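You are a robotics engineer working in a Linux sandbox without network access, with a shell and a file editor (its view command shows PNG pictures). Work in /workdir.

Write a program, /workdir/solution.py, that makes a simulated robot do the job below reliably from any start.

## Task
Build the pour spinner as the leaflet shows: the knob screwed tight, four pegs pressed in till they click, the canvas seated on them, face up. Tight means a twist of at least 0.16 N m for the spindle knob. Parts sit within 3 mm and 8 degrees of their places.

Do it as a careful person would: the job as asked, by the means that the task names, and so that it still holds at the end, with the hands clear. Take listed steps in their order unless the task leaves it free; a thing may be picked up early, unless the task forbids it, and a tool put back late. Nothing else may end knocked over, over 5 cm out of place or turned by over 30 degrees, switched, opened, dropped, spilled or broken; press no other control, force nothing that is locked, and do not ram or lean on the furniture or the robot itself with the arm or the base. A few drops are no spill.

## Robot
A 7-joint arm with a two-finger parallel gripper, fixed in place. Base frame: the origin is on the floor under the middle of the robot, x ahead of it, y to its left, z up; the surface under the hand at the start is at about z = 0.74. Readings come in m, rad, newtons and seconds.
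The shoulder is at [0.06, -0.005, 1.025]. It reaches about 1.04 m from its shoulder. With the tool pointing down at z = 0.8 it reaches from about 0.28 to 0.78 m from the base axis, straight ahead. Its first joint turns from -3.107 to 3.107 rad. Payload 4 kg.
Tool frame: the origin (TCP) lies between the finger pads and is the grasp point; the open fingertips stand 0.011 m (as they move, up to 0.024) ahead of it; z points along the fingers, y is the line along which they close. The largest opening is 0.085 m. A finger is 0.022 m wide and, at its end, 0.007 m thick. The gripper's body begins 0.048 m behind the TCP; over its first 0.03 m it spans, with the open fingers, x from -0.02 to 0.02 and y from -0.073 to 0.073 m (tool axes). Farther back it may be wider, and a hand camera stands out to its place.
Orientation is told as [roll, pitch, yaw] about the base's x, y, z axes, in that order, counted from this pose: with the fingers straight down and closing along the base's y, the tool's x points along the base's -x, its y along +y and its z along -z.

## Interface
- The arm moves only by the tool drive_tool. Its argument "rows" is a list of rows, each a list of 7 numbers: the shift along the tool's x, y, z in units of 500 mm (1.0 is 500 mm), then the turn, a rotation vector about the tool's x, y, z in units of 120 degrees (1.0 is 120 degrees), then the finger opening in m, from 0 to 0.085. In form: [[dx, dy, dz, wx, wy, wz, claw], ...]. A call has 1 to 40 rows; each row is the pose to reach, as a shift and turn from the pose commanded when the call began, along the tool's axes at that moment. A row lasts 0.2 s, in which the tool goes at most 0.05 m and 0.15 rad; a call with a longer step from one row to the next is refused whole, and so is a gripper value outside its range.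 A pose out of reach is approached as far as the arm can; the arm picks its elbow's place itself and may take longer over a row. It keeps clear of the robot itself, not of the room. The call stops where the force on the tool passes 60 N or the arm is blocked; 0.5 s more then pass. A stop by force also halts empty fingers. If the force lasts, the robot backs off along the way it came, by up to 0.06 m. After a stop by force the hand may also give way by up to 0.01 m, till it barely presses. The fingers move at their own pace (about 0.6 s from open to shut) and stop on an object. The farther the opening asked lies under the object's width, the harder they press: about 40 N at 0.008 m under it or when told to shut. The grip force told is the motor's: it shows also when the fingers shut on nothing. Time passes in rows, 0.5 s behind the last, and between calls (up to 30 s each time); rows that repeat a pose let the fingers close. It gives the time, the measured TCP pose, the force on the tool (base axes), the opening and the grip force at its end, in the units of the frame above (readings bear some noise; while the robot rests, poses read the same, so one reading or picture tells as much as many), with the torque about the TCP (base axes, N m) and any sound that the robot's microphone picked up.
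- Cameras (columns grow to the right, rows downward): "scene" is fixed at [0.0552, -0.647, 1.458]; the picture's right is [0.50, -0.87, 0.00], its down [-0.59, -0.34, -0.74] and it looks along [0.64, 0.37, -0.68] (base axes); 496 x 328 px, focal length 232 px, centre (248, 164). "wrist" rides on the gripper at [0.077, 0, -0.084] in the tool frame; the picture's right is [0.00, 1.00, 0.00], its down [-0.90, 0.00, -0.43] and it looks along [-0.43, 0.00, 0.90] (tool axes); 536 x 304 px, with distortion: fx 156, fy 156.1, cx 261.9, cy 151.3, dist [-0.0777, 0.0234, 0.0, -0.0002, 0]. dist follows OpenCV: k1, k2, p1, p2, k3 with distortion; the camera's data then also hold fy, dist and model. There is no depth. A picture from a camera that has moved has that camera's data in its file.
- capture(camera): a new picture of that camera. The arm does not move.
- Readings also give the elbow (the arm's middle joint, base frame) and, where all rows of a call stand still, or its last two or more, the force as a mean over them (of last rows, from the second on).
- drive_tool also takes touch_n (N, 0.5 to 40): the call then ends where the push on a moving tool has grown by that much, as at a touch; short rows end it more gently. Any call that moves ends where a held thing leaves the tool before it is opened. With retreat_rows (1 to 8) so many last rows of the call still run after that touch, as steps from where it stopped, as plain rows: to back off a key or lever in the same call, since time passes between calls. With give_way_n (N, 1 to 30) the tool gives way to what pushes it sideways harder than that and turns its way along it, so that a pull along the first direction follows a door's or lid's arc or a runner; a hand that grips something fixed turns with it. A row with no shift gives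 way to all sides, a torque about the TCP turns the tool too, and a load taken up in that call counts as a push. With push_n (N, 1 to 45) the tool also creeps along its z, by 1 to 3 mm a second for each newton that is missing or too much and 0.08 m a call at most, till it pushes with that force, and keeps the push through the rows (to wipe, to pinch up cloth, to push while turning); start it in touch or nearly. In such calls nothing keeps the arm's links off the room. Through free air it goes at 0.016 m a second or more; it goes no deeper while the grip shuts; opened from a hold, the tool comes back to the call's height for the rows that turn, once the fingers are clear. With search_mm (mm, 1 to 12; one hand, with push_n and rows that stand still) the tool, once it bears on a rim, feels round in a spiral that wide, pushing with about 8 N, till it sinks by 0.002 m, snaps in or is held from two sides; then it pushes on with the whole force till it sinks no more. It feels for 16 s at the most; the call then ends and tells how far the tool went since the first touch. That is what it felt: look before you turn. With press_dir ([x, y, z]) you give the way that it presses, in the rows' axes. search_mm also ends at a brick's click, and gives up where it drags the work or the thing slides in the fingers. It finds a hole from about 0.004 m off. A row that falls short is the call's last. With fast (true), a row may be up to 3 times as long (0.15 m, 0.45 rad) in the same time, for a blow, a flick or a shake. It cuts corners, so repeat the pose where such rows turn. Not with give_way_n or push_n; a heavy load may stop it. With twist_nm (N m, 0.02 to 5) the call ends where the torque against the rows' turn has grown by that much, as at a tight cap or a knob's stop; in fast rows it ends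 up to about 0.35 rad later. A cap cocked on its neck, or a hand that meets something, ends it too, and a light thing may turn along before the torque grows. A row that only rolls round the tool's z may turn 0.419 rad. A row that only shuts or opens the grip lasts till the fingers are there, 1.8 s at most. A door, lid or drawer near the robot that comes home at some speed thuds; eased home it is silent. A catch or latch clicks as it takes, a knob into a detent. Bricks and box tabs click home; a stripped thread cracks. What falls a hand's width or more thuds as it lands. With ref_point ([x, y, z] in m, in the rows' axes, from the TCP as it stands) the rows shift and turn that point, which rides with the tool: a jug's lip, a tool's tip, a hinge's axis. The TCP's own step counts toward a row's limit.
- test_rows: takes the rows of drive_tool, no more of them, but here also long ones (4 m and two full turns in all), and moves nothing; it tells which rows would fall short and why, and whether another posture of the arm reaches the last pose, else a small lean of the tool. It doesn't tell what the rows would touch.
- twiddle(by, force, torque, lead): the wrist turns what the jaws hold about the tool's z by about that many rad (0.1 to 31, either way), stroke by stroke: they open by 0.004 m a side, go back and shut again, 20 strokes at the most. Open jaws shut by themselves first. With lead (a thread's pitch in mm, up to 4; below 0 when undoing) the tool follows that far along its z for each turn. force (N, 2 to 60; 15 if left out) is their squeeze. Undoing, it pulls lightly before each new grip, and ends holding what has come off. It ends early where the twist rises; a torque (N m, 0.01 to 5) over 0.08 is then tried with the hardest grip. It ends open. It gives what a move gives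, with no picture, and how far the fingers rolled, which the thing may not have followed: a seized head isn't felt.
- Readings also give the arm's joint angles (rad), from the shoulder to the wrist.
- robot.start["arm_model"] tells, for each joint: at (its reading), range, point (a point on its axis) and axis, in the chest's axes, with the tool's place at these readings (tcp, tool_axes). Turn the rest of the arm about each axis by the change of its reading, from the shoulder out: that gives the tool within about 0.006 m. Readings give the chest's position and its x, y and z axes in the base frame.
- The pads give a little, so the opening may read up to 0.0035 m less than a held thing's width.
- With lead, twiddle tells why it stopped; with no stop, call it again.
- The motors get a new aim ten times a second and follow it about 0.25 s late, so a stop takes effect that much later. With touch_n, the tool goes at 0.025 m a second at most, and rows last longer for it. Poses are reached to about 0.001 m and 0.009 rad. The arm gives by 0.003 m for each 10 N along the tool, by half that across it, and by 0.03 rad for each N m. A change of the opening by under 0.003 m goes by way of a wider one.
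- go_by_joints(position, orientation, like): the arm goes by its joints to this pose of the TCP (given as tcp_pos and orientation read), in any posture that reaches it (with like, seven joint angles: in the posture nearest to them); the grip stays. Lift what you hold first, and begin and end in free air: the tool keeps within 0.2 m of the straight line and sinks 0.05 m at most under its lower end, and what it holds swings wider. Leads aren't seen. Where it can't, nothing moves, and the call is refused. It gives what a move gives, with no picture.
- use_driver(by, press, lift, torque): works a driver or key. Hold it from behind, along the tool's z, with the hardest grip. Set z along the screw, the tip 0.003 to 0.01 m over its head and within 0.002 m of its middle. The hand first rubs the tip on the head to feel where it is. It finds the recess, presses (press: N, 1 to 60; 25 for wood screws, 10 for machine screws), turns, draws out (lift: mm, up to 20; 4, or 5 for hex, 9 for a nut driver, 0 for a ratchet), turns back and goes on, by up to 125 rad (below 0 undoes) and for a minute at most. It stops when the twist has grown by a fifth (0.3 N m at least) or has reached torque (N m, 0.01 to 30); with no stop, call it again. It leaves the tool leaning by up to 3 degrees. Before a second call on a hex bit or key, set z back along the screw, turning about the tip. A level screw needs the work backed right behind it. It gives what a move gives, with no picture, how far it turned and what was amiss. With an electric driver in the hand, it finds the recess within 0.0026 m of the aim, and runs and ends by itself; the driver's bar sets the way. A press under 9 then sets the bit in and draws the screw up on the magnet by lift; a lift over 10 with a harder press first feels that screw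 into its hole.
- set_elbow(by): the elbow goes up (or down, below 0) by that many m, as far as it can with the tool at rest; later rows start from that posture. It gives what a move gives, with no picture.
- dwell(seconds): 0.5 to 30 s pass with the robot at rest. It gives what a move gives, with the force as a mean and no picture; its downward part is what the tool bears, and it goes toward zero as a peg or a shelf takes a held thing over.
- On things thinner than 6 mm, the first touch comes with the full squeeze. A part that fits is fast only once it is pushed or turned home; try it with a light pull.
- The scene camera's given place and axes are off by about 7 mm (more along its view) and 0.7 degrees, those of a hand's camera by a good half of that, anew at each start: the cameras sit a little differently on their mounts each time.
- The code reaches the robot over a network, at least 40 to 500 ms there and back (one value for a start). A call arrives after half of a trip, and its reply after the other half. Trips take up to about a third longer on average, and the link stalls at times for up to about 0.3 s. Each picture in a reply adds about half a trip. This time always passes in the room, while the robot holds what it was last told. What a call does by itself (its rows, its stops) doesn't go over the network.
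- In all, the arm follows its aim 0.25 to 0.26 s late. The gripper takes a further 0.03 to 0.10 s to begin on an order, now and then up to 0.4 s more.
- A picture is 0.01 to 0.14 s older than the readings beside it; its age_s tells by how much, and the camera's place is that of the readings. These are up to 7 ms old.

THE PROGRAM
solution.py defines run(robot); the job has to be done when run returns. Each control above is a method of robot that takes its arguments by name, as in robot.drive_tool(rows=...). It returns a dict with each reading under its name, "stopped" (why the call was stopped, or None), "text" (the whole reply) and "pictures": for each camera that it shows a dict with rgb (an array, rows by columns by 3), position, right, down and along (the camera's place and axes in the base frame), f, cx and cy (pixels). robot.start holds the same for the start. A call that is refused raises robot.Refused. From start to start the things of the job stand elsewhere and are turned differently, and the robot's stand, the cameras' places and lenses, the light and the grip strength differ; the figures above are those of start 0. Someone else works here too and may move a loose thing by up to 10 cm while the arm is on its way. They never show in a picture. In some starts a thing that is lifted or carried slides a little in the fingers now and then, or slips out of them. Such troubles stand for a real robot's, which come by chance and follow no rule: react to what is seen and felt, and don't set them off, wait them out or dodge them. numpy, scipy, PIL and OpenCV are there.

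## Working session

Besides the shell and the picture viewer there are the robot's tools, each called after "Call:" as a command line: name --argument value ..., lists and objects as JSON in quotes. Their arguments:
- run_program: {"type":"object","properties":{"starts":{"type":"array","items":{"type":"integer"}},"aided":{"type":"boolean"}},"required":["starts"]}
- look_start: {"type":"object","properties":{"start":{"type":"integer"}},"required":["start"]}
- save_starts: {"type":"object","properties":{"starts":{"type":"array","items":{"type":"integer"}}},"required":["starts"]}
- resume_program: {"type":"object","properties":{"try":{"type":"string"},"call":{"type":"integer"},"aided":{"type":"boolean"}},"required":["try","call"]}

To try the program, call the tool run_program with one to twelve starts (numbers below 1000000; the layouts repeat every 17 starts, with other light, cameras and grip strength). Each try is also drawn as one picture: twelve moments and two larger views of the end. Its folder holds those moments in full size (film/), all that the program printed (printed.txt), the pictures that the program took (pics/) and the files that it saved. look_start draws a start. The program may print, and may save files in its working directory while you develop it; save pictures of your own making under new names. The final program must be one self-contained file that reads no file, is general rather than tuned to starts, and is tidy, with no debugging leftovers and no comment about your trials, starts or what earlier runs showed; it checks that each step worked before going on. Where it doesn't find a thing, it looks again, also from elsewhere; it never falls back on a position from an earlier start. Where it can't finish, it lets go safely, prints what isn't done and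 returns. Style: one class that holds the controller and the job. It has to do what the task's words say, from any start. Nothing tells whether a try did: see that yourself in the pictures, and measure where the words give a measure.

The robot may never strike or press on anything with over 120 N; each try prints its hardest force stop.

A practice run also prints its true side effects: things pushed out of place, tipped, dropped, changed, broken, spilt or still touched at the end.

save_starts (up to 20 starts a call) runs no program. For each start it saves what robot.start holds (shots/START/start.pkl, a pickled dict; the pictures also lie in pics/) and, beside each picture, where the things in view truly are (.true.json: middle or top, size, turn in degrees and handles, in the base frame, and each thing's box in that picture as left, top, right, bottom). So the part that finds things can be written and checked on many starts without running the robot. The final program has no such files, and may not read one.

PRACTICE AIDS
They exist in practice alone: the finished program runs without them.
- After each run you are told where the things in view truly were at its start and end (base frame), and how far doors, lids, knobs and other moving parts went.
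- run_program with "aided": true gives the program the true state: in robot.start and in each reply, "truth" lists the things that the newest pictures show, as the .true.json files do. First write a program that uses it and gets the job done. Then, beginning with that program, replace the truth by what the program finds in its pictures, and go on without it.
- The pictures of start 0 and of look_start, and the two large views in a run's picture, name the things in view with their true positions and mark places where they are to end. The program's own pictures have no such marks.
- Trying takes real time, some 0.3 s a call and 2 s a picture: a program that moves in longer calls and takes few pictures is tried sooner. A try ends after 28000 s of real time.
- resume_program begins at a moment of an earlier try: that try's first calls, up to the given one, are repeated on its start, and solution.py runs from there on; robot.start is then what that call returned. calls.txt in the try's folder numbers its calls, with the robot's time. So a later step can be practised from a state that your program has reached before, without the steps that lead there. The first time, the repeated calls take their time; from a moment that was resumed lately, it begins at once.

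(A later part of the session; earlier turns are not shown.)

```bash
cd /workdir; wc -l src/*.py; cat src/g_ctrl.py
```

```text
   102 src/a_geom.py
   172 src/b_shapes.py
   201 src/c_views.py
    65 src/d_calib.py
   248 src/e_find.py
   223 src/f_plan.py
   409 src/g_ctrl.py
   565 src/h_job.py
  1985 total

# ---------------------------------------------------------------- the robot and its job

STACK = ("bearing", "hub", "blue arm", "orange arm", "collar", "knob")
SEATS = {"bearing": 0.030, "hub": 0.041, "blue arm": 0.055, "orange arm": 0.055, "collar": 0.069, "knob": 0.0795}
ARMS = STACK[2:4]
PEGS = ("peg 1", "peg 2", "peg 3", "peg 4")
PARTS = (*STACK, *PEGS, "canvas")
SPINDLE_TIP, ARM_TOP, PIN, CANVAS_SEAT, REST_TOP = 0.090, 0.069, 0.009, 0.105, 0.04
THREAD_MM, KNOB_TORQUE, LEAST_SCREWING = 1.25, 0.24, 22.0
SAFE_HEIGHT, SEEN_HIGH, TIGHT = TABLE + 0.28, 0.0045, 0.0005
FALLEN_LEVELS = (0.012, 0.026, 0.04, 0.056, 0.075, 0.095, 0.122)
TOOL_AXES = np.diag([-1.0, 1.0, -1.0])
# Places to look from: ahead of and left of the tray, height, twist, lean and its bearing.
SURVEY = ((-0.10, 0.22, 0.21, 2.2, 0.3, -1.57), (-0.05, 0.15, 0.20, 1.2, 0.3, 3.14),
          (-0.22, 0.38, 0.22, 0, 0, 0), (-0.02, 0.38, 0.23, 0, 0.55, 0), (-0.02, 0.15, 0.23, 0, 0.5, 0),
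          (-0.22, 0.12, 0.22, -0.5, 0, 0), (-0.08, -0.02, 0.21, -1.6, 0.25, 1.57),
          (-0.22, -0.12, 0.22, -0.6, 0, 0), (-0.04, -0.12, 0.23, 0, 0.45, 0),
          (-0.06, -0.27, 0.23, 0, 0.5, -0.5), (-0.24, -0.29, 0.22, -0.2, 0.1, -1.57))


class SpinnerBuilder:
    """Drives the arm and builds the spinner. A step that cannot be done raises RuntimeError."""

    def __init__(self, robot):
        self.robot = robot
        self.held = None
        self.done = []
        self.clicks = 0
        self.popped = False
        self.note(robot.start)
        self.aim = self.tool.copy()
        self.claw = OPEN
        chest = frame(robot.start["chest position"], np.array(robot.start["chest axes"]).T)
        joints = np.array(robot.start["arm_model"]["point"])
        self.shoulder = carry(chest, [*joints[0, :2], joints[1, 2]])
        self.mount = np.eye(4)
        self.grey = None
        self.things = {}
        self.last_seen = {}
        self.tried = []
        self.handled = set()

    # ------------------------------------------------------------ moving

    def note(self, reply):
        self.reply = reply
        axes = Rotation.from_euler("xyz", reply["orientation"]).as_matrix() @ TOOL_AXES
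        self.tool = frame(reply["tcp_pos"], axes)
        self.width = reply["grip_width"]
        self.roll = reply["joint angles"][6]
        heard, holds_peg = str(reply.get("heard")), self.held is not None and self.held.name in PEGS
        self.clicks += "snap" in heard or "click" in heard
        self.popped |= "pop" in heard and not holds_peg and len(self.done) > len(STACK)
        return reply

    def rows(self, poses):
        moves = [inverse(self.aim) @ pose for pose in poses]
        return [[*(move[:3, 3] / 0.5).tolist(), *(rotvec_of(move) / np.radians(120)).tolist(), self.claw]
                for move in moves]

    def drive(self, poses, **options):
        """Follows the poses; True if the last one was reached without a stop."""
        for leg in portions(poses, 20):
            reply = self.note(self.robot.drive_tool(rows=self.rows(leg), **options))
            if "row's line" in (reply["stopped"] or ""):
                way = unit((leg[-1] - self.aim)[:3, 3])
                self.aim = shifted(self.aim, way * (way @ (self.tool - self.aim)[:3, 3]))
                return False
            loaded = length(reply["ft_force"]) > 3
            fell_short = length((self.tool - leg[-1])[:3, 3]) > 0.01 and not loaded
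            if reply["stopped"] or fell_short or "out of reach" in reply["text"] or "push_n" in options:
                self.aim = self.tool.copy()
                return False
            self.aim = leg[-1] if loaded else between(leg[-1], self.tool, 0.5)
        return True

    def move(self, goal, pace=0.045, **options):
        return self.drive(steps(self.aim, goal, pace), **options)

    def settle(self, goal, point=(0, 0, 0), tolerance=0.0006, pace=0.045):
        """Moves until a point that rides with the tool is truly where the goal has it."""
        for _ in range(4):
            self.move(goal, pace)
            miss = carry(self.tool, point) - carry(goal, point)
            if length(miss * (1, 1, 0.5)) < tolerance:
                break

    def touch(self, goal, force):
        """Moves gently toward the goal; True if something was met on the way."""
        return not self.move(goal, 0.002, touch_n=force)

    def bear_down(self, poses, force, **options):
        self.drive(poses, push_n=force, press_dir=(self.aim[:3, :3].T @ -UP).tolist(), **options)

    def feel_in(self, force):
        """Bears down and feels round for the hole; True if the held thing sank or is held from two sides."""
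        self.bear_down([self.aim] * 2, force, search_mm=3)
        self.check_hold()
        return "sank" in (self.reply["stopped"] or "")

    def rise(self, by, pace=0.02):
        self.move(self.within_reach(shifted(self.aim, max(0.0, by) * UP)), pace)

    def set_claw(self, opening):
        self.claw = float(np.clip(opening, 0, OPEN))
        self.drive([self.aim])

    def within_reach(self, tool):
        """The pose, moved toward the shoulder or away from it as far as the arm needs."""
        inward = unit((self.shoulder - backed(tool, WRIST_TO_TCP)[:3, 3]) * (1, 1, 0))
        for _ in range(60):
            stretch = posture(self.shoulder, tool)[0]
            if LEAST_STRETCH < stretch < FULL_STRETCH - 0.004:
                break
            tool = shifted(tool, 0.005 * np.sign(stretch - 0.5) * inward)
        return tool

    def room(self, tool, opening, ignore=(), load=None, cap=0.03):
        """The least gap between the hand, with what it holds, and the things and table."""
        pads, rest = (carry(tool, points) for points in hand_cloud(round(opening, 3)))
        cloud = np.r_[pads, rest] if load is None else np.r_[pads, rest, carry(tool, load)]
        gap = min(cap, rest[:, 2].min() - TABLE)
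        for name, thing in self.things.items():
            if name not in ignore:
                local = carry(inverse(thing.pose), cloud)
                near = local[np.abs(local).max(1) < thing.body.size + cap]
                gap = min(gap, distance_to(thing.body, near).min(initial=cap))
        return gap

    def route(self, goal, level, inward, long_way):
        """Up to a level, across (drawn toward the robot by `inward`) and down to the goal."""
        ends = [self.within_reach(shifted(pose, (level - pose[2, 3]) * UP
                                          + inward * unit((self.shoulder - pose[:3, 3]) * (1, 1, 0))))
                for pose in (self.aim, goal)]
        return joined([self.aim, ends[0], *map(self.within_reach, steps(*ends, 0.04, long_way)), goal])

    def fly(self, goal, opening=None):
        """Goes to a pose in free air by the lowest route that keeps clear of everything."""
        load = None if self.held is None else carry(self.held.pose, self.held.thing.body.points[::3])
        if opening is not None and self.held is None:
            self.claw = opening
        width = max(self.claw, self.width)
        wanted = min(0.02, 0.9 * self.room(self.aim, width, load=load), 0.9 * self.room(goal, width, load=load))
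        rolls = [np.unwrap([self.roll] + [posture(self.shoulder, pose)[2] for pose in steps(self.aim, goal, 0.1, way)])
                 for way in (False, True)]
        near_level = max(tilt_of(-self.aim), tilt_of(-goal)) > 0.9
        long_way = abs(rolls[1][-1]) < abs(rolls[0][-1]) - 1 and abs(self.reply["joint angles"][4]) < np.pi / 2
        level, best = max(self.aim[2, 3], goal[2, 3]), (-np.inf, [])
        for rise, inward in ((0, 0), (0.03, 0), (0.06, 0), (0.1, 0), (0.06, 0.08), (0.15, 0), (0.15, 0.1), (0.22, 0.15)):
            poses = self.route(goal, level + rise, inward, long_way)
            gap = min((self.room(pose, width, load=load) for pose in poses), default=np.inf)
            best = max(best, (gap, poses), key=lambda entry: entry[0])
            if gap >= wanted:
                break
        start, poses = self.aim, best[1]
        if not all(self.drive_elbow_up(leg) for leg in portions(poses, 4 if near_level else 20)):
            self.check_hold()
            reached = int(np.argmin([np.abs(pose - self.aim).sum() for pose in poses]))
            self.drive(joined([self.aim, *poses[:reached][::-1], start]))
            if not (self.by_joints(goal) and self.move(goal)):
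                raise RuntimeError("the arm could not get to its next place")
        self.check_hold()

    def by_joints(self, goal):
        """Rises and goes, high over the goal, into the usual posture (elbow up, wrist bent forward) if it can."""
        self.rise(SAFE_HEIGHT - self.aim[2, 3], 0.04)
        goal = self.within_reach(shifted(goal, max(0.0, SAFE_HEIGHT - goal[2, 3]) * UP))
        angles = Rotation.from_matrix(goal[:3, :3] @ TOOL_AXES).as_euler("xyz")
        outward = bearing_of(backed(goal, WRIST_TO_TCP)[:3, 3] - self.shoulder)
        like = [outward, 0.6, 0.0, 1.3, 0.0, *posture(self.shoulder, goal)[1:]]
        try:
            self.note(self.robot.go_by_joints(position=goal[:3, 3].tolist(), orientation=angles.tolist(), like=like))
        except self.robot.Refused:
            return False
        self.aim = self.tool.copy()
        return True

    def drive_elbow_up(self, poses):
        """Follows the poses, then raises the elbow, which swings down when the wrist is nearly straight."""
        reached = self.drive(poses)
        if self.reply["elbow"][2] < self.shoulder[2] + 0.05:
            self.note(self.robot.set_elbow(by=0.2))
        return reached

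    def unwind(self):
        """Goes back to the usual posture if the upper arm or the forearm has rolled aside."""
        if max(abs(self.reply["joint angles"][joint]) for joint in (2, 4)) > 0.6:
            spot = self.things["tray"].pose[:3, 3] - (0.15, 0, 0)
            self.by_joints(frame(spot, hand(bearing_of(spot - self.shoulder))))

    # ------------------------------------------------------------ looking

    def look(self):
        picture = self.robot.capture(camera="wrist")["pictures"]["wrist"]
        return mounted(make_view(picture, self.tool, self.width), self.mount)

    def look_over(self):
        """A picture to search in: it knows where the fitted parts and the other pegs are."""
        view = self.look()
        if self.done and length((self.tool - self.things["tray"].pose)[:2, 3]) < 0.2:
            self.find_spindle(view)
            if "blue arm" in self.done:
                self.find_rotor(view)
        view.known = [(thing.body, thing.pose) for name, thing in self.things.items() if name in (*self.done, *PEGS)]
        return view

    def view_pose(self, point, distance, aside=0.0):
        """A tool pose that has the point in the open part of the picture."""
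        outward = bearing_of(point - self.shoulder)
        options = [frame(point - axes @ (0.03, 0, distance), axes) for axes in
                   (hand(outward + aside + twist, lean, outward) for lean in np.arange(0, 1.05, 0.15)
                    for twist in (0, -0.7, 0.7))]
        return min(options, key=lambda tool: min(strain(self.shoulder, tool), 50) + tilt_of(-tool)
                   + 20 * above(self.room(tool, OPEN), 0.025, 0))

    def sweep(self):
        """Pictures of the whole work area."""
        tray, side, views = self.things["tray"].pose[:3, 3], np.sign(self.roll), []
        for ahead, left, height, twist, lean, toward in SURVEY:
            axes = hand(twist * side, lean, toward * side) if abs(twist) > 0.4 else hand(twist, lean, toward)
            self.fly(self.within_reach(frame(tray + (ahead, left, height), axes)), OPEN)
            views.append(self.look_over())
        return views

    def work_area(self):
        x, y = self.things["tray"].pose[:2, 3]
        return x - 0.38, x + 0.36, y - 0.54, y + 0.62

    def survey(self):
        """Finds the tray, calibrates the hand's camera on the table's specks and finds everything else."""
        views = [make_view(self.robot.start["pictures"]["wrist"], self.tool, self.width)]
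        for y in (0.0, -0.35, 0.3, None):
            tray = find_tray(views[-1:], (0.25, 1.0, -0.8, 0.6))
            if tray is not None or y is None:
                break
            self.fly(frame((0.5, y, TABLE + 0.28), hand(0, 0.3, 0)), OPEN)
            views.append(self.look())
        if tray is None:
            raise RuntimeError("the spinner's base is nowhere to be seen")
        self.things["tray"] = Record(body=SHAPES["tray"], pose=tray)
        views += self.sweep()
        area = self.work_area()
        for search in (14, 3):
            tracks = speck_tracks(views, area, tray[:3, 3], search)
            if len(tracks) >= 30:
                self.mount = solve_mount(views, tracks)
                views = [mounted(view, self.mount) for view in views]
        closer = find_tray(nearest_views(views, tray[:3, 3], 7) or views, around(tray, 0.28))
        if closer is not None:
            tray = self.things["tray"].pose = closer
        level = overhead(views, area, TABLE, 0.01)
        self.grey = np.median(level.colour[level.cover > 0.2], 0)
        leaflet = find_leaflet(views, tray[:3, 3])
        if leaflet is not None:
            self.things["leaflet"] = Record(body=slab(0.33, 0.44, 0.15), pose=leaflet @ frame((0, 0, -0.143)))
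        for index, pose in enumerate(find_bottles(views, area, self.grey)):
            self.things[f"bottle {index}"] = Record(body=SHAPES["bottle"], pose=pose)
        for names in [("canvas",), ("rack",)] + [(name,) for name in STACK] + [PEGS]:
            for name, thing in zip(names, self.spot(names[0], views, area, len(names))):
                self.things[name] = thing
        if "canvas" in self.things:
            canvas = self.things["canvas"].pose
            rest = upright(canvas[:3, 3] - REST_TOP * UP, wrap(bearing_of(canvas[:3, 0]), np.pi / 2))
            self.things["rest"] = Record(body=SHAPES["rest"], pose=rest)

    def floors(self, name):
        """What a thing may be lying flat on: each floor's height, and the thing that bears it."""
        floors = [(REST_TOP, None)] if name == "canvas" else [(0.0, None), (TRAY_FLOOR, "tray")]
        if name in self.handled and name in PEGS:
            floors += [(0.016, "rack"), (REST_TOP + 0.016, "canvas"), *product((ARM_TOP, ARM_TOP - 0.005), ARMS)]
        return [(height, base) for height, base in floors if base is None or base in self.things]

    def vacant(self, name, height, base, grid):
        """The points of a level grid at which a thing on that floor may be."""
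        in_tray = np.linalg.norm((grid - self.things["tray"].pose[:3, 3])[..., :2], axis=2) < TRAY_RADIUS
        if base in (None, "tray"):
            free = in_tray == (base == "tray")
        else:
            below = carry(inverse(self.things[base].pose), grid) * (1, 1, 0) + 0.01 * UP
            free = distance_to(self.things[base].body, below) < 0
        for other, thing in self.things.items():
            if other != name and (height <= TRAY_FLOOR or name in PEGS):
                local = carry(inverse(thing.pose), grid)
                near = np.abs(local).max(2) < thing.body.size + 0.01
                free[near] &= distance_to(thing.body, local[near]) > 0.003
        return free

    def spot(self, name, views, area, count=1):
        """What the pictures show of one kind of thing that stands or lies flat within an area."""
        looks, found = [LOOKS["peg"], LOOKS["lying peg"]] if name in PEGS else [LOOKS[name]], []
        for (height, base), look in product(self.floors(name), looks):
            part = area
            if base is not None:
                near = around(self.things[base].pose, 0.14)
                part = max(area[0], near[0]), min(area[1], near[1]), max(area[2], near[2]), min(area[3], near[3])
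            if min(part[1] - part[0], part[3] - part[2]) > 0.03:
                shown = [blanked(view, TABLE + height + 0.01) for view in views]
                found += candidates(shown, look, part, TABLE + height, self.grey, count + 2,
                                    partial(self.vacant, name, height, base))
        return [self.in_rack(thing, views) for thing in self.likeliest(name, found, count)]

    def spot_fallen(self, name, views, area):
        """What the pictures show of a part that may have fallen anyhow; the nearer to its fall, the likelier."""
        look, last, seeds, found = LOOKS[name], self.last_seen.get(name, np.eye(4)), [], []
        parts = [thing for other, thing in self.things.items() if other in PARTS]

        def free(points):
            return np.all([distance_to(part.body, carry(inverse(part.pose), points)) > 0.002 for part in parts], 0)

        for level in FALLEN_LEVELS:
            seeds += likely_places(views, look, area, TABLE + level - look.level, self.grey, 3, free)
        starts = [Record(body=SHAPES[name], pose=pose, score=score) for score, pose in seeds]
        for start in self.likeliest(name, starts, 5):
            floor = TABLE + (REST_TOP if name == "canvas" else TRAY_FLOOR * self.over_tray(start.pose))
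            thing = tumbled(views, look, start.pose, floor, self.grey, self.built(), last)
            if thing.score > 0.38 and free(middle_of(thing)):
                thing.score -= 0.2 * min(0.25, length((thing.pose - last)[:2, 3]))
                found.append(thing)
        return self.likeliest(name, found, 1)

    def times_tried(self, thing):
        return sum(length(middle_of(thing) - place) < 0.01 for place in self.tried)

    def likeliest(self, name, found, count):
        """The best of the finds that lie apart; places tried in vain count for less."""
        for thing in found:
            thing.score -= 0.04 * self.times_tried(thing)
        apart = []
        twins = [thing for other, thing in self.things.items() if other != name and {other, name} <= set(PEGS)]
        for thing in sorted(found, key=lambda thing: -thing.score):
            if all(length(middle_of(thing) - middle_of(other)) > 0.02 for other in apart + twins):
                apart.append(thing)
        return apart[:count]

    def locate(self, name, views, area):
        """The likeliest find of a thing, as a list of one or none."""
        if name not in PEGS:
            flat = [] if name in self.handled else self.spot(name, views, area)
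            return flat or self.spot_fallen(name, views, area)
        found = self.spot(name, views, area)
        if len(views) > 2 and not any(peg.score > 0.52 for peg in found):
            leaning = leaning_pegs(views, self.things["tray"].pose[:3, 3], self.grey, self.built())
            found += self.likeliest(name, leaning, 1)
        return sorted(found, key=lambda peg: -peg.score)[:1]

    def built(self):
        """The (shape, pose) of the tray and of all that is fitted to it."""
        return [(self.things[name].body, self.things[name].pose) for name in ["tray"] + self.done]

    def in_rack(self, thing, views):
        """Measures anew a peg that stands in the rack, whose holes hold it above the table."""
        rack = self.things.get("rack")
        if rack is not None and thing.look is LOOKS["peg"]:
            foot = np.array([*thing.pose[:2, 3], TABLE + 0.016 - PIN])
            if distance_to(rack.body, carry(inverse(rack.pose), foot)) < 0:
                thing.pose = fit(nearest_views(views, foot, 5) or views, thing.body, upright(foot),
                                 (0.003, 0.003, 0, 0, 0, 0)).pose
        return thing

    def lose(self, name):
        """Marks a thing as one that has to be looked for again."""
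        self.last_seen[name] = self.things.pop(name).pose

    def search(self, name):
        """Looks for a thing around where it was last seen, then from elsewhere, then everywhere."""
        if name in self.things:
            self.tried.append(middle_of(self.things[name]))
            self.lose(name)
        views = []
        if name in self.last_seen:
            last = self.last_seen[name]
            for aside, sure in ((0.0, None), (1.8, 0.55), (-1.8, 0.46)):
                self.fly(self.view_pose(np.array([*last[:2, 3], TABLE]), 0.2, aside), OPEN)
                views.append(self.look_over())
                for thing in self.locate(name, views, around(last, 0.22)) if sure else ():
                    if thing.score > sure:
                        self.things[name] = thing
                        return
        for thing in self.locate(name, views + self.sweep(), self.work_area()):
            self.things[name] = thing
            return
        raise RuntimeError(f"the {name} is nowhere to be seen")

    def confirm(self, name, view):
        """Corrects a thing's place from a near picture; False if it is not where it was thought to be.
        One that was found anew at the same place needs less proof."""
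        thing = self.things[name]
        others = [(other.body, other.pose) for key, other in self.things.items()
                  if key != name and length((other.pose - thing.pose)[:3, 3]) < 0.15]
        result = fit([view], thing.body, thing.pose, (0.003, 0.003, 0, 0, 0, 0.05 * (len(thing.look.yaws) > 1)), others)
        tinted = face_tint([view], thing.look, result.pose, self.grey) > 0.3
        there = result.seen > 25 and result.support > (0.37 - 0.05 * self.times_tried(thing) if tinted else 0.45)
        if there:
            thing.pose = result.pose
        return there

    def find_spindle(self, view):
        """Measures the tray anew, which may have been pushed; returns the foot of its spindle."""
        tray = self.things["tray"]
        result = fit([view], tray.body, tray.pose, (0.002, 0.002, 0, 0, 0, 0), reaches=(3, 2, 1.5, 1.5))
        if result.support < 0.35:
            result.pose = find_tray([view], around(tray.pose, 0.28))
        if result.pose is not None:
            shift = (result.pose - tray.pose)[:3, 3]
            for name in ["tray"] + self.done:
                self.things[name].pose = shifted(self.things[name].pose, shift)
        return tray.pose[:3, 3]
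```

```bash
cd /workdir; cat src/h_job.py
```

```text
    def find_rotor(self, view):
        """Measures how the arms are turned on the spindle, and moves the seated pegs along."""
        arms = [name for name in ARMS if name in self.done]
        last = self.things["blue arm"].pose
        others = [(self.things[name].body, self.things[name].pose) for name in self.done[4:]]
        if self.held is not None:
            others.append((self.held.thing.body, self.held_pose()))

        def tint(pose):
            return np.mean([face_tint([view], LOOKS[name], pose @ upright((0, 0, 0), index * np.pi / 2), self.grey)
                            for index, name in enumerate(arms)])

        def fitted(yaw):
            return fit([view], SHAPES["rotor" if len(arms) == 2 else "blue arm"], upright(last[:3, 3], yaw),
                       (0.0002, 0.0002, 0.0005, 0.015, 0.015, 0.08), others, (6, 4, 3, 2, 1.5, 1.5))

        result = fitted(bearing_of(last[:3, 0]))
        if result.support < 0.6:
            yaws = bearing_of(last[:3, 0]) + np.radians(range(-90, 90, 2))
            tints = np.array([tint(upright(last[:3, 3], yaw)) for yaw in yaws])
            likely = np.angle(np.exp(2j * yaws[tints >= 0.9 * tints.max()]).sum()) / 2
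            other = fitted(yaws[45] + wrap(likely - yaws[45], np.pi))
            result = max(result, other, key=lambda entry: entry.support)
        found = result.support > 0.35 and tint(result.pose) > 0.2
        for name in self.done[2:] if found else ():
            self.things[name].pose = result.pose @ inverse(last) @ self.things[name].pose
        return found

    def inspect_rotor(self):
        """Looks at the spindle and its arms from above, from several sides if need be; returns the picture."""
        for aside in (0.0, 0.8, -0.8):
            self.fly(self.view_pose(self.things["tray"].pose[:3, 3] + ARM_TOP * UP, 0.12, aside), OPEN)
            view = self.look()
            self.find_spindle(view)
            if self.find_rotor(view):
                return view
        raise RuntimeError("the arms are not to be seen on the spindle")

    # ------------------------------------------------------------ handling

    def held_pose(self):
        return self.tool @ self.held.pose

    def over_tray(self, pose):
        return length((pose - self.things["tray"].pose)[:2, 3]) < TRAY_RADIUS

    def check_hold(self):
        """Notices that the held thing has left the fingers."""
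        if self.held is not None and self.width < self.held.width - 0.005:
            name = self.held.name
            self.last_seen[name], self.held = self.held_pose(), None
            raise RuntimeError(f"the {name} slipped out of the fingers")

    def check_in_hand(self, view):
        """Measures how the held thing sits in the fingers, where it may have slid down or tipped."""
        held, before = self.held, self.held_pose()
        pivot = carry(inverse(held.pose), (0, 0, tip_ahead(held.width) - 0.008))
        level = unit(np.cross(self.tool[:3, 1], UP))
        axes = np.array([level, self.tool[:3, 1], np.cross(level, self.tool[:3, 1])]).T
        tipping = 0.1 if held.name.endswith("arm") else 0.04 if held.name in PEGS else 0.01
        tight, loose = (fit([view], held.thing.body, before, (aside, 0.0005, 0.004, 0.005, tipping, 0.005),
                            reaches=(6, 4, 3, 2, 1.5, 1.5), about=pivot, axes=axes) for aside in (0.0002, 0.004))
        result = loose if loose.support > tight.support + 0.1 else tight
        if result.support > 0.3:
            trust = 1.0 if length((result.pose - before)[:3, 3]) > 0.0025 else 0.5
            after = turned(before, trust * rotvec_of(result.pose @ inverse(before)))
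            held.pose = inverse(self.tool) @ shifted(after, trust * (result.pose - before)[:3, 3])

    def best_place(self, in_hand, width, places, rise):
        """Of the (cost, pose) places for a thing held like this, the easiest: its cost and pose."""
        rated = []
        for cost, place in places:
            tool = place @ inverse(in_hand)
            rated.append((cost + strain(self.shoulder, tool) + strain(self.shoulder, shifted(tool, rise * UP)), place))
        for cost, place in sorted(rated, key=lambda entry: entry[0]):
            if cost == np.inf:
                break
            beneath = ("tray",) + STACK[:2] if self.over_tray(place) else ()
            if self.room(place @ inverse(in_hand), width + 0.01, beneath, cap=0.01) > (TIGHT if beneath else 0.004):
                return cost, place
        return np.inf, None

    def place_for(self, places, rise):
        """The easiest of the places for the held thing."""
        place = self.best_place(self.held.pose, self.held.width, places, rise)[1]
        if place is None:
            raise RuntimeError(f"the {self.held.name} cannot reach its place as it is held")
        return place

    def choose_grip(self, name, places, rise, margin):
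        """The easiest grip with a margin of room, if any, and whether it also serves to set the thing in a place."""
        thing, rated = self.things[name], []
        for grip in grips_for(thing) if places else righting_grips(thing):
            grip.poses = (grip.tool, grip.entry, backed(grip.entry, 0.03), backed(grip.entry, 0.06),
                          shifted(grip.tool, 0.035 * UP))
            grip.cost += max(strain(self.shoulder, grip.poses[k]) for k in (0, 3, 4))
            rated += [grip] if grip.cost < np.inf else []
        direct, indirect, tried = (np.inf, None), (np.inf, None), 0
        for grip in sorted(rated, key=lambda grip: grip.cost):
            if grip.cost > min(direct[0], indirect[0] + 6) or tried > 60:
                break
            gap = self.room(grip.tool, grip.width, (name,), cap=0.012)
            for pose in grip.poses:
                gap = min(gap, self.room(pose, grip.opening, (name,), cap=0.012)) if gap > margin else gap
            if gap > margin:
                tried += 1
                cost = grip.cost + 2 * above(gap, 0.008, 0.001)
                onward = self.best_place(inverse(grip.tool) @ grip.carried @ thing.pose, grip.width, places, rise)[0]
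                onward += np.inf if name == "knob" and tilt_of(-grip.tool) > 0.02 or grip.askew else 0
                direct = min(direct, (cost + onward, grip), key=lambda entry: entry[0])
                indirect = min(indirect, (cost, grip), key=lambda entry: entry[0])
        return direct[1] or indirect[1], direct[1] is not None

    def is_ready(self, name):
        """Whether a thing stands so that it can go straight to its place, not by way of the table."""
        thing = self.things[name]
        fallen = name in STACK and name in self.handled and thing.floor > TABLE + 0.001
        return name == "canvas" or tilt_of(thing.pose) < 0.02 and not fallen

    def pick(self, name, places, rise):
        """Takes a thing up so that it can go to one of the places, setting it down between if need be."""
        misses, margin = 0, 0.003
        for attempt in range(14):
            if name not in self.things:
                self.search(name)
            thing, ready = self.things[name], self.is_ready(name)
            planned = thing.pose
            goals = places() if ready else self.peg_places(name, thing, 3 + 2 * attempt) if name in PEGS else []
            grip, direct = self.choose_grip(name, goals, rise, margin if self.over_tray(planned) else TIGHT)
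            if grip is None or misses == 2:
                misses, margin = 0, margin if self.make_room(name) and attempt < 5 else TIGHT
                self.search(name)
                continue
            if name == "canvas":
                self.fly(self.view_pose(carry(planned, (-0.02, 0.02, 0.016)), 0.11), OPEN)
            else:
                self.fly(backed(grip.entry, 0.06), grip.opening)
            if not self.confirm(name, self.look()):
                self.search(name)
            elif not self.grasp(name, grip, thing.pose @ inverse(planned)):
                misses += 1
            elif ready and direct or name == "canvas":
                return
            else:
                self.put_down()
        raise RuntimeError(f"the {name} could not be taken up")

    def make_room(self, name):
        """Turns the arms away from a thing under them, or draws it into the open; False if neither helps."""
        thing = self.things[name]
        under_arms = "blue arm" in self.done and name != "canvas" and self.over_tray(thing.pose)
        if under_arms:
            self.inspect_rotor()
            spot = carry(inverse(self.things["blue arm"].pose), middle_of(thing))
            by = wrap(bearing_of(spot) - np.pi / 4, np.pi / 2)
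            if abs(by) > 0.2:
                self.turn_rotor(by)
                return True
        standing_peg = name in PEGS and tilt_of(thing.pose) < 0.3
        drag = self.choose_drag(name) if thing.body.walls and not standing_peg else None
        if drag is not None:
            self.drag(*drag)
        elif under_arms and any(peg in self.done for peg in PEGS):
            self.turn_rotor(by + np.pi / 2)
        return drag is not None

    def turn_rotor(self, by):
        """Turns the arms on the spindle, with one of them loose between the fingers."""
        rotor = self.things["blue arm"].pose
        angles = np.arange(0, 4, 1 if "orange arm" in self.done else 2) * np.pi / 2
        forks = [rotor @ frame(0.042 * heading(angle) + (0.003 + tip_ahead(0.027)) * UP, hand(angle + way))
                 for angle in angles for way in (0, np.pi)]
        arc = min(([turned(fork, share * by * UP, rotor[:3, 3]) for share in np.linspace(0, 1, 12)] for fork in forks),
                  key=lambda poses: strain(self.shoulder, poses[0]) + strain(self.shoulder, poses[-1]))
        self.fly(shifted(arc[0], 0.06 * UP), 0.027)
        self.settle(shifted(arc[0], 0.02 * UP))
        if not self.touch(arc[0], 4):
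            self.drive(arc[1:], touch_n=6)
        self.rise(0.06)
        self.inspect_rotor()

    def choose_drag(self, name):
        """How to bear on a thing, and the shift after which the open fingers best fit round it."""
        thing, yielding = self.things[name], (name, *ARMS)
        twists = [bearing_of(thing.pose[:3, 2])] if name in PEGS else np.arange(4) * np.pi / 4
        opening = 0.034 if name in PEGS else diameter(thing.body) + 0.016

        def ease(way):
            spot = middle_of(thing) + way + (tip_ahead(opening) - 0.002) * UP
            return max(self.room(frame(spot, hand(twist)), opening, (*yielding, *PEGS)) for twist in twists)

        drags, options = list(drags_for(thing)), []
        ways = {bearing: 0.035 * heading(bearing) for drag in drags for bearing in drag.bearings}
        costs = {bearing: 8 * way @ thing.pose[:3, 3] - 400 * ease(way) for bearing, way in ways.items()}
        for drag in drags:
            poses = [backed(drag.tool, by) for by in (0, 0.02, 0.04)]
            drag.cost += max(strain(self.shoulder, pose) for pose in poses)
            if drag.cost < np.inf and all(self.room(pose, drag.width, (name,), cap=0.003) > 0.001 for pose in poses):
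                options += [(drag.cost + costs[bearing], drag, ways[bearing]) for bearing in drag.bearings]
        for _, drag, way in sorted(options, key=lambda option: option[0]):
            if all(self.room(shifted(drag.tool, k / 4 * way), drag.width, yielding, cap=0.003) > 0.001
                   for k in range(1, 5)):
                return drag, way
        return None

    def drag(self, drag, way):
        """Bears on a thing with the fingertips and draws it into the open."""
        self.fly(backed(drag.tool, 0.04), drag.width)
        self.settle(backed(drag.tool, 0.02))
        if self.touch(shifted(drag.tool, 0.003 * UP), 2) or self.touch(shifted(drag.tool, -0.005 * UP), 2):
            self.bear_down([self.aim] * 5 + steps(self.aim, shifted(self.aim, way), 0.004), 6)
        self.rise(0.004)
        self.move(backed(self.aim, 0.04), 0.02)

    def grasp(self, name, grip, correction):
        """Closes the fingers on a thing and lifts it; False if it was not between them."""
        thing, entry, tool = self.things[name], correction @ grip.entry, correction @ grip.tool
        if name == "canvas":
            self.fly(backed(entry, 0.05), grip.opening)
        self.settle(backed(entry, 0.025))
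        if not self.touch(entry, 4) or length((self.tool - entry)[:3, 3]) < 0.002:
            self.settle(tool, tolerance=0.001, pace=0.01)
            self.set_claw(0)
            if -0.005 < self.width - grip.width < max(0.003, 0.15 * grip.width):
                in_hand = inverse(self.tool) @ correction @ grip.carried @ inverse(correction) @ thing.pose
                in_hand = in_hand if name == "canvas" else squared(thing, in_hand)
                self.held = Record(name=name, thing=self.things.pop(name), pose=in_hand, width=self.width)
                self.handled.add(name)
                self.lift_clear()
                return True
            self.set_claw(grip.opening)
            self.move(entry, 0.01)
        self.move(backed(self.aim, 0.05), 0.02)
        return False

    def lift_clear(self):
        """Lifts the held thing straight up, and off the spindle if it is on it."""
        pose = self.held_pose()
        on_spindle = length((pose - self.things["tray"].pose)[:2, 3]) < 0.01
        self.rise(TABLE + SPINDLE_TIP + 0.015 - pose[2, 3] if on_spindle and self.held.name in STACK else 0.04)
        self.check_hold()

    def let_go(self, pose):
        """Opens the fingers on a thing that now rests at the pose, and draws back."""
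        held, self.held = self.held, None
        held.thing.pose, held.thing.floor = pose, pose[2, 3]
        self.things[held.name] = held.thing
        self.set_claw(held.width + (0.012 if held.name in STACK else 0.02))
        self.move(self.within_reach(backed(self.aim, 0.05)), 0.02)

    def free_spots(self, thing):
        """The (cost, spot, yaw) choices on the table's freest spots, some far enough out for a leaning hand."""
        tray = self.things["tray"].pose[:3, 3]
        grid = level_grid((tray[0] - 0.27, tray[0] + 0.02, tray[1] - 0.1, tray[1] + 0.45), TABLE, 0.03).reshape(-1, 3)
        gaps = np.min([distance_to(other.body, carry(inverse(other.pose), grid + 0.008 * UP))
                       for other in self.things.values() if other is not thing], axis=0)
        costs = 8 * above(gaps - max(0.03, thing.body.size), 0.07, 0.0) + np.linalg.norm(grid - tray, axis=1)
        order = np.argsort(costs)
        far = np.linalg.norm((grid[order] - self.shoulder)[:, :2], axis=1) > 0.5
        return [(costs[k], grid[k], yaw) for k in (*order[far][:5], *order[~far][:4])
                for yaw in np.arange(12) * np.pi / 6]

    def peg_places(self, name, peg, reluctance):
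        """The (cost, pose) places on the table for a peg: upright or, with some reluctance, lying again
        but turned so that a slanting grip can then stand it up."""
        spots = self.free_spots(peg)
< truncated lines 267-271 >
...  cost += min(strain(self.shoulder, slanting), 4) + 4 * (self.room(slanting, 0.032, (name,)) < 0.005)
                places.append((cost + reluctance, lying(spot, yaw)))
        return places

    def put_down(self):
        """Sets the held thing on a free spot of the table, as nearly upright as its grip allows."""
        held = self.held
        if held.name in PEGS:
            places = self.peg_places(held.name, held.thing, 12)
        else:
            places = [(cost + more, upright(spot, yaw) @ pose) for (cost, spot, yaw), (more, pose) in
                      product(self.free_spots(held.thing), settling_poses(held))]
        place = self.place_for(places, 0.04)
        self.fly(shifted(place, 0.025 * UP) @ inverse(held.pose))
        if held.name in PEGS:
            self.check_in_hand(self.look())
            held.thing.look = peg_look(place)
        self.touch(shifted(place, -0.01 * UP) @ inverse(held.pose), 2)
        self.check_hold()
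        self.let_go(shifted(place, (self.held_pose() - place)[:3, 3] * (1, 1, 0)))
        held.thing.floor = TABLE
        if held.name in STACK:
            self.lose(held.name)

    # ------------------------------------------------------------ the job

    def seats(self, name):
        """The (cost, pose) places that a part may take on the spindle."""
        tray = self.things["tray"].pose
        spot = tray[:3, 3] + SEATS[name] * UP
        if name == "orange arm":
            yaw = bearing_of(self.things["blue arm"].pose[:3, 0])
            return [(0, upright(spot, yaw + way * np.pi / 2)) for way in (-1, 1)]
        yaws = np.arange(24) * np.pi / 12
        return [(3 * abs(np.cos(yaw)) * (name == "blue arm"), upright(spot, yaw)) for yaw in yaws]

    def thread_on(self, name):
        """Lowers the held part over the spindle, to its seat or the knob to its thread; returns the seat."""
        held, rise = self.held, SPINDLE_TIP - SEATS[name]
        seat = self.place_for(self.seats(name), rise + 0.015)
        allowed = rise - 0.0015 if name == "knob" else 0.003
        for _ in range(4):
            self.fly(shifted(seat, (rise + 0.015) * UP) @ inverse(held.pose))
            view = self.look()
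            self.check_in_hand(view)
            self.find_spindle(view)
            if name == "orange arm":
                self.find_rotor(view)
            seat = min((place for _, place in self.seats(name)),
                       key=lambda place: length(rotvec_of(inverse(place) @ seat)))
            tool = seat @ inverse(held.pose)
            self.settle(shifted(tool, (rise + 0.005) * UP), held.pose[:3, 3])
            self.touch(shifted(tool, -0.005 * UP), 5)
            self.check_hold()
            for tries_left in (3, 2, 1, 0):
                if (self.held_pose() - seat)[2, 3] < allowed:
                    return seat
                if tries_left and self.feel_in(6) and name == "knob":
                    return seat
            if self.held_pose()[2, 3] < TABLE + SPINDLE_TIP - 0.015:
                held.pose = inverse(self.tool) @ frame([*seat[:2, 3], self.held_pose()[2, 3]], self.held_pose()[:3, :3])
            self.lift_clear()
        raise RuntimeError(f"the {name} did not go onto the spindle")

    def height_on_spindle(self, name, view):
        """How far a part on the spindle stands above its seat; None if it is not to be seen there."""
        thing = self.things[name]
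        start = frame(self.things["tray"].pose[:3, 3] + SEATS[name] * UP, thing.pose[:3, :3])
        spins = 0.08 * name.endswith("arm")
        fits = [fit([view], thing.body, shifted(start, z * UP), (0.0003, 0.0003, 0.003, spins / 4, spins, spins),
                    [(SHAPES["tray"], self.things["tray"].pose)], axes=start[:3, :3]) for z in (0, 0.007, 0.014)]
        best = max(fits, key=lambda result: result.support - 5 * (result.pose - start)[2, 3])
        if best.support < 0.3 or face_tint([view], thing.look, best.pose, self.grey) < 0.25:
            return None
        height = (best.pose - start)[2, 3]
        thing.pose = best.pose if height > SEEN_HIGH else upright(start[:3, 3], bearing_of(best.pose[:3, 0]))
        thing.floor = thing.pose[2, 3]
        return height

    def stack(self, name):
        """Takes one part and seats it on the spindle."""
        self.pick(name, partial(self.seats, name), SPINDLE_TIP - SEATS[name] + 0.015)
        seat = self.thread_on(name)
        if name == "knob":
            self.tighten(seat)
        else:
            self.let_go(seat)
        for aside in (0.0, 1.2):
            self.fly(self.view_pose(seat[:3, 3], 0.085, aside), OPEN)
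            view = self.look()
            self.find_spindle(view)
            height = self.height_on_spindle(name, view)
            if height is not None and (height < SEEN_HIGH or name == "knob"):
                return
        raise RuntimeError(f"the {name} is not down on the spindle")

    def twist_knob(self, by):
        """One run of turns along the thread; returns how far the fingers rolled and why they stopped."""
        reply = self.note(self.robot.twiddle(by=by, force=15, torque=KNOB_TORQUE * (1 if by > 0 else 2),
                                             lead=float(np.sign(by)) * THREAD_MM))
        self.aim, self.claw = self.tool.copy(), self.width
        return abs(reply["fingers rolled"]), reply["stopped"] or ""

    def tighten(self, seat):
        """Screws the knob down until the twist rises to its torque; undoes it if that comes too soon."""
        total, why = 0.0, ""
        while total < 3 * LEAST_SCREWING and "torque asked for" not in why:
            rolled, why = self.twist_knob(25)
            total += max(rolled, 5)
        if "torque asked for" in why and total < LEAST_SCREWING:
            self.twist_knob(-min(total + 6, 31))
            self.set_claw(0)
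            self.lift_clear()
            raise RuntimeError("the knob jammed on its thread")
        self.let_go(seat)
        if "torque asked for" not in why:
            raise RuntimeError("the knob did not come tight")

    def holes(self):
        """The (cost, pose) places for a peg in the arms' empty holes."""
        rotor, places = self.things["blue arm"].pose, []
        seated = [self.things[name].pose[:3, 3] for name in self.done if name in PEGS]
        for angle in np.arange(4) * np.pi / 2:
            hole = carry(rotor, PEG_RADIUS * heading(angle) + (0.014 - PIN) * UP)
            if all(length(hole - peg) > 0.03 for peg in seated):
                places += [(0, upright(hole, yaw)) for yaw in np.arange(18) * np.pi / 9]
        return places

    def press_peg(self, name):
        """Takes one peg and presses it into an empty hole until it clicks."""
        self.pick(name, self.holes, PIN + 0.015)
        held = self.held
        seat = self.place_for(self.holes(), PIN + 0.015)
        for force, aside in ((15, 0), (18, 0), (20, 0.002), (20, -0.002)):
            self.fly(shifted(seat, (PIN + 0.012) * UP) @ inverse(held.pose))
            view = self.look()
            self.check_in_hand(view)
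            spindle = self.find_spindle(view)
            if not self.find_rotor(view):
                self.inspect_rotor()
            hole = min((place[:3, 3] for _, place in self.holes()), key=lambda spot: length(spot - seat[:3, 3]))
            seat = frame(hole, seat[:3, :3])
            tool = shifted(seat, aside * unit(np.cross(UP, hole - spindle))) @ inverse(held.pose)
            if length((tool - self.tool)[:2, 3]) > 0.01:
                self.fly(shifted(tool, (PIN + 0.012) * UP))
            self.settle(shifted(tool, (PIN + 0.003) * UP), held.pose[:3, 3], 0.0004)
            clicks = self.clicks
            if self.touch(shifted(tool, -0.002 * UP), 2):
                self.feel_in(force)
            if self.clicks > clicks:
                self.let_go(seat)
                return
            self.rise(0.02)
            self.check_hold()
        raise RuntimeError(f"the {name} did not go into its hole")

    def check_pegs(self):
        """After the sound of a peg coming out, sees which one it was and puts it back on the list."""
        if self.popped and not self.canvas_on_pegs():
            view = self.inspect_rotor()
            name = min(self.done[len(STACK):], key=lambda peg: fit([view], SHAPES["peg"], self.things[peg].pose,
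                                                                   (0.001, 0.001, 0, 0, 0, 0)).support)
            self.popped = False
            self.done.remove(name)
            self.lose(name)
            raise RuntimeError(f"the {name} has come out of its hole")

    def canvas_seats(self):
        """The (cost, pose) places of the canvas: its diagonals lie along the arms."""
        centre = self.things["tray"].pose[:3, 3] + CANVAS_SEAT * UP
        yaw = bearing_of(self.things["blue arm"].pose[:3, 0]) + np.pi / 4
        return [(0, upright(centre, yaw + k * np.pi / 2)) for k in range(4)]

    def lay_canvas(self, name):
        """Takes the canvas by a corner, lowers its frame over the pegs and sees that it is down."""
        if self.held is None and not self.canvas_on_pegs():
            self.inspect_rotor()
            self.pick(name, self.canvas_seats, 0.03)
        if self.held is not None:
            self.lower_canvas()
        correction, was_down = np.zeros(3), False
        for nudges in range(6):
            off, down = self.measure_canvas()
            if down and length(off) < (0.0015 if nudges < 3 else 0.0022):
                return
            correction, was_down = correction - 0.7 * off * was_down, down
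            low_side = self.things["canvas"].pose[:3, 2] * (1, 1, 0)
            beyond = -0.004 * unit(low_side) * (length(off) < 0.004 and length(low_side) > 0.03)
            self.nudge_canvas(off - beyond, correction + beyond)
        raise RuntimeError("the canvas is not down in the middle of the pegs")

    def canvas_on_pegs(self):
        return "canvas" in self.things and self.things["canvas"].pose[2, 3] > TABLE + ARM_TOP

    def lower_canvas(self):
        """Feels for the place where the frame passes the pegs' nubs, and lets go there."""
        in_hand = self.held.pose
        seat = self.place_for(self.canvas_seats(), 0.03)
        self.fly(shifted(seat, 0.03 * UP) @ inverse(in_hand))
        for offset in (np.zeros(3), *ring_of(0.0035, 0)[::2], np.zeros(3)):
            tool = shifted(seat, offset) @ inverse(in_hand)
            self.move(shifted(self.aim, (tool[2, 3] + 0.014 - self.aim[2, 3]) * UP), 0.01)
            self.settle(shifted(tool, 0.014 * UP), in_hand[:3, 3], 0.0008)
            self.touch(tool, 2.5)
            self.check_hold()
            if (self.held_pose() - seat)[2, 3] < 0.002:
                break
        self.let_go(seat)

    def measure_canvas(self):
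        """How far the canvas lies off the spindle's axis, and whether it is level on the pegs' flanges."""
        canvas = self.things["canvas"]
        centre = self.things["tray"].pose[:3, 3] + CANVAS_SEAT * UP
        self.fly(self.view_pose(centre + 0.016 * UP, 0.1), OPEN)
        view = self.look()
        centre = self.find_spindle(view) + CANVAS_SEAT * UP
        yaw = bearing_of(canvas.pose[:3, 0])
        starts = [upright(centre, yaw), upright(centre + 0.008 * UP, yaw), canvas.pose]
        starts += [upright(centre + 0.005 * UP + 0.008 * heading(yaw + k * np.pi / 2), yaw) for k in range(4)]
        best = max((fit([view], canvas.body, start, (0.005, 0.005, 0.005, 0.05, 0.05, 0.05),
                        reaches=(12, 8, 5, 3, 2, 1.5, 1.5)) for start in starts), key=lambda result: result.support)
        if best.support < 0.45:
            self.lose("canvas")
            raise RuntimeError("the canvas is not to be seen on the pegs")
        canvas.pose, off = best.pose, best.pose[:3, 3] - centre
        return off * (1, 1, 0), off[2] < 0.003 and tilt_of(best.pose) < 0.03

    def nudge_canvas(self, off, correction):
        """Pushes the canvas toward the middle, with the shut fingers on the edges that stand out."""
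        self.unwind()
        centre = self.things["tray"].pose[:3, 3] + CANVAS_SEAT * UP
        yaw = bearing_of(self.things["canvas"].pose[:3, 0])
        for side in (heading(yaw + k * np.pi / 2) for k in range(4)):
            if side @ off < 0.4 * length(off):
                continue
            tips = centre + (0.075 + 0.011 + side @ correction) * side + 0.002 * UP
            options = [hand(bearing_of(way * side), lean, bearing_of(tips - self.shoulder))
                       for way in (1, -1) for lean in (0, 0.15, 0.3)]
            tool = min((backed(frame(tips, axes), tip_ahead(0)) for axes in options),
                       key=lambda tool: min(strain(self.shoulder, tool), 50) + tilt_of(-tool))
            clear = shifted(tool, (side @ off + 0.012) * side)
            self.fly(shifted(clear, 0.04 * UP), 0.0)
            if not self.touch(clear, 3):
                self.settle(clear)
                self.touch(tool, 2)
            self.move(clear, 0.01)
            self.rise(0.04)

    def assemble(self):
        """Fits the parts in the leaflet's order, trying each several times."""
        stages = [((name,), self.stack) for name in STACK] + [(PEGS, self.press_peg), (("canvas",), self.lay_canvas)]
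        failures = dict.fromkeys(PARTS, 0)
        while len(self.done) < len(PARTS):
            names, step = next(stage for stage in stages if not set(stage[0]) <= set(self.done))
            name = min((name for name in names if name not in self.done),
                       key=lambda name: (failures[name] // 2, name not in self.handled, name not in self.things))
            try:
                if self.held is None:
                    self.unwind()
                    self.check_pegs()
                elif name != "canvas":
                    self.put_down()
                step(name)
            except RuntimeError as trouble:
                failures[name] += 1
                if failures[name] == 5:
                    raise
                print(f"{trouble}; trying again")
            else:
                self.done.append(name)

    def leave(self):
        """Sets down whatever is still held, and takes the hand clear."""
        try:
            if self.held is not None:
                self.put_down()
        except RuntimeError:
            if self.held is not None:
                self.touch(shifted(self.aim, (TABLE - 0.01 - self.held_pose()[2, 3]) * UP), 3)
                self.let_go(self.held_pose())
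        self.rise(0.08)

    def build(self):
        try:
            self.survey()
            self.assemble()
        except (RuntimeError, self.robot.Refused) as trouble:
            print(f"Stopped: {trouble}")
        self.leave()
        missing = [name for name in PARTS if name not in self.done] + ["a peg that came out again"] * self.popped
        print(f"Not fitted: {', '.join(missing)}" if missing else "The pour spinner is built.")


def run(robot):
    SpinnerBuilder(robot).build()
```

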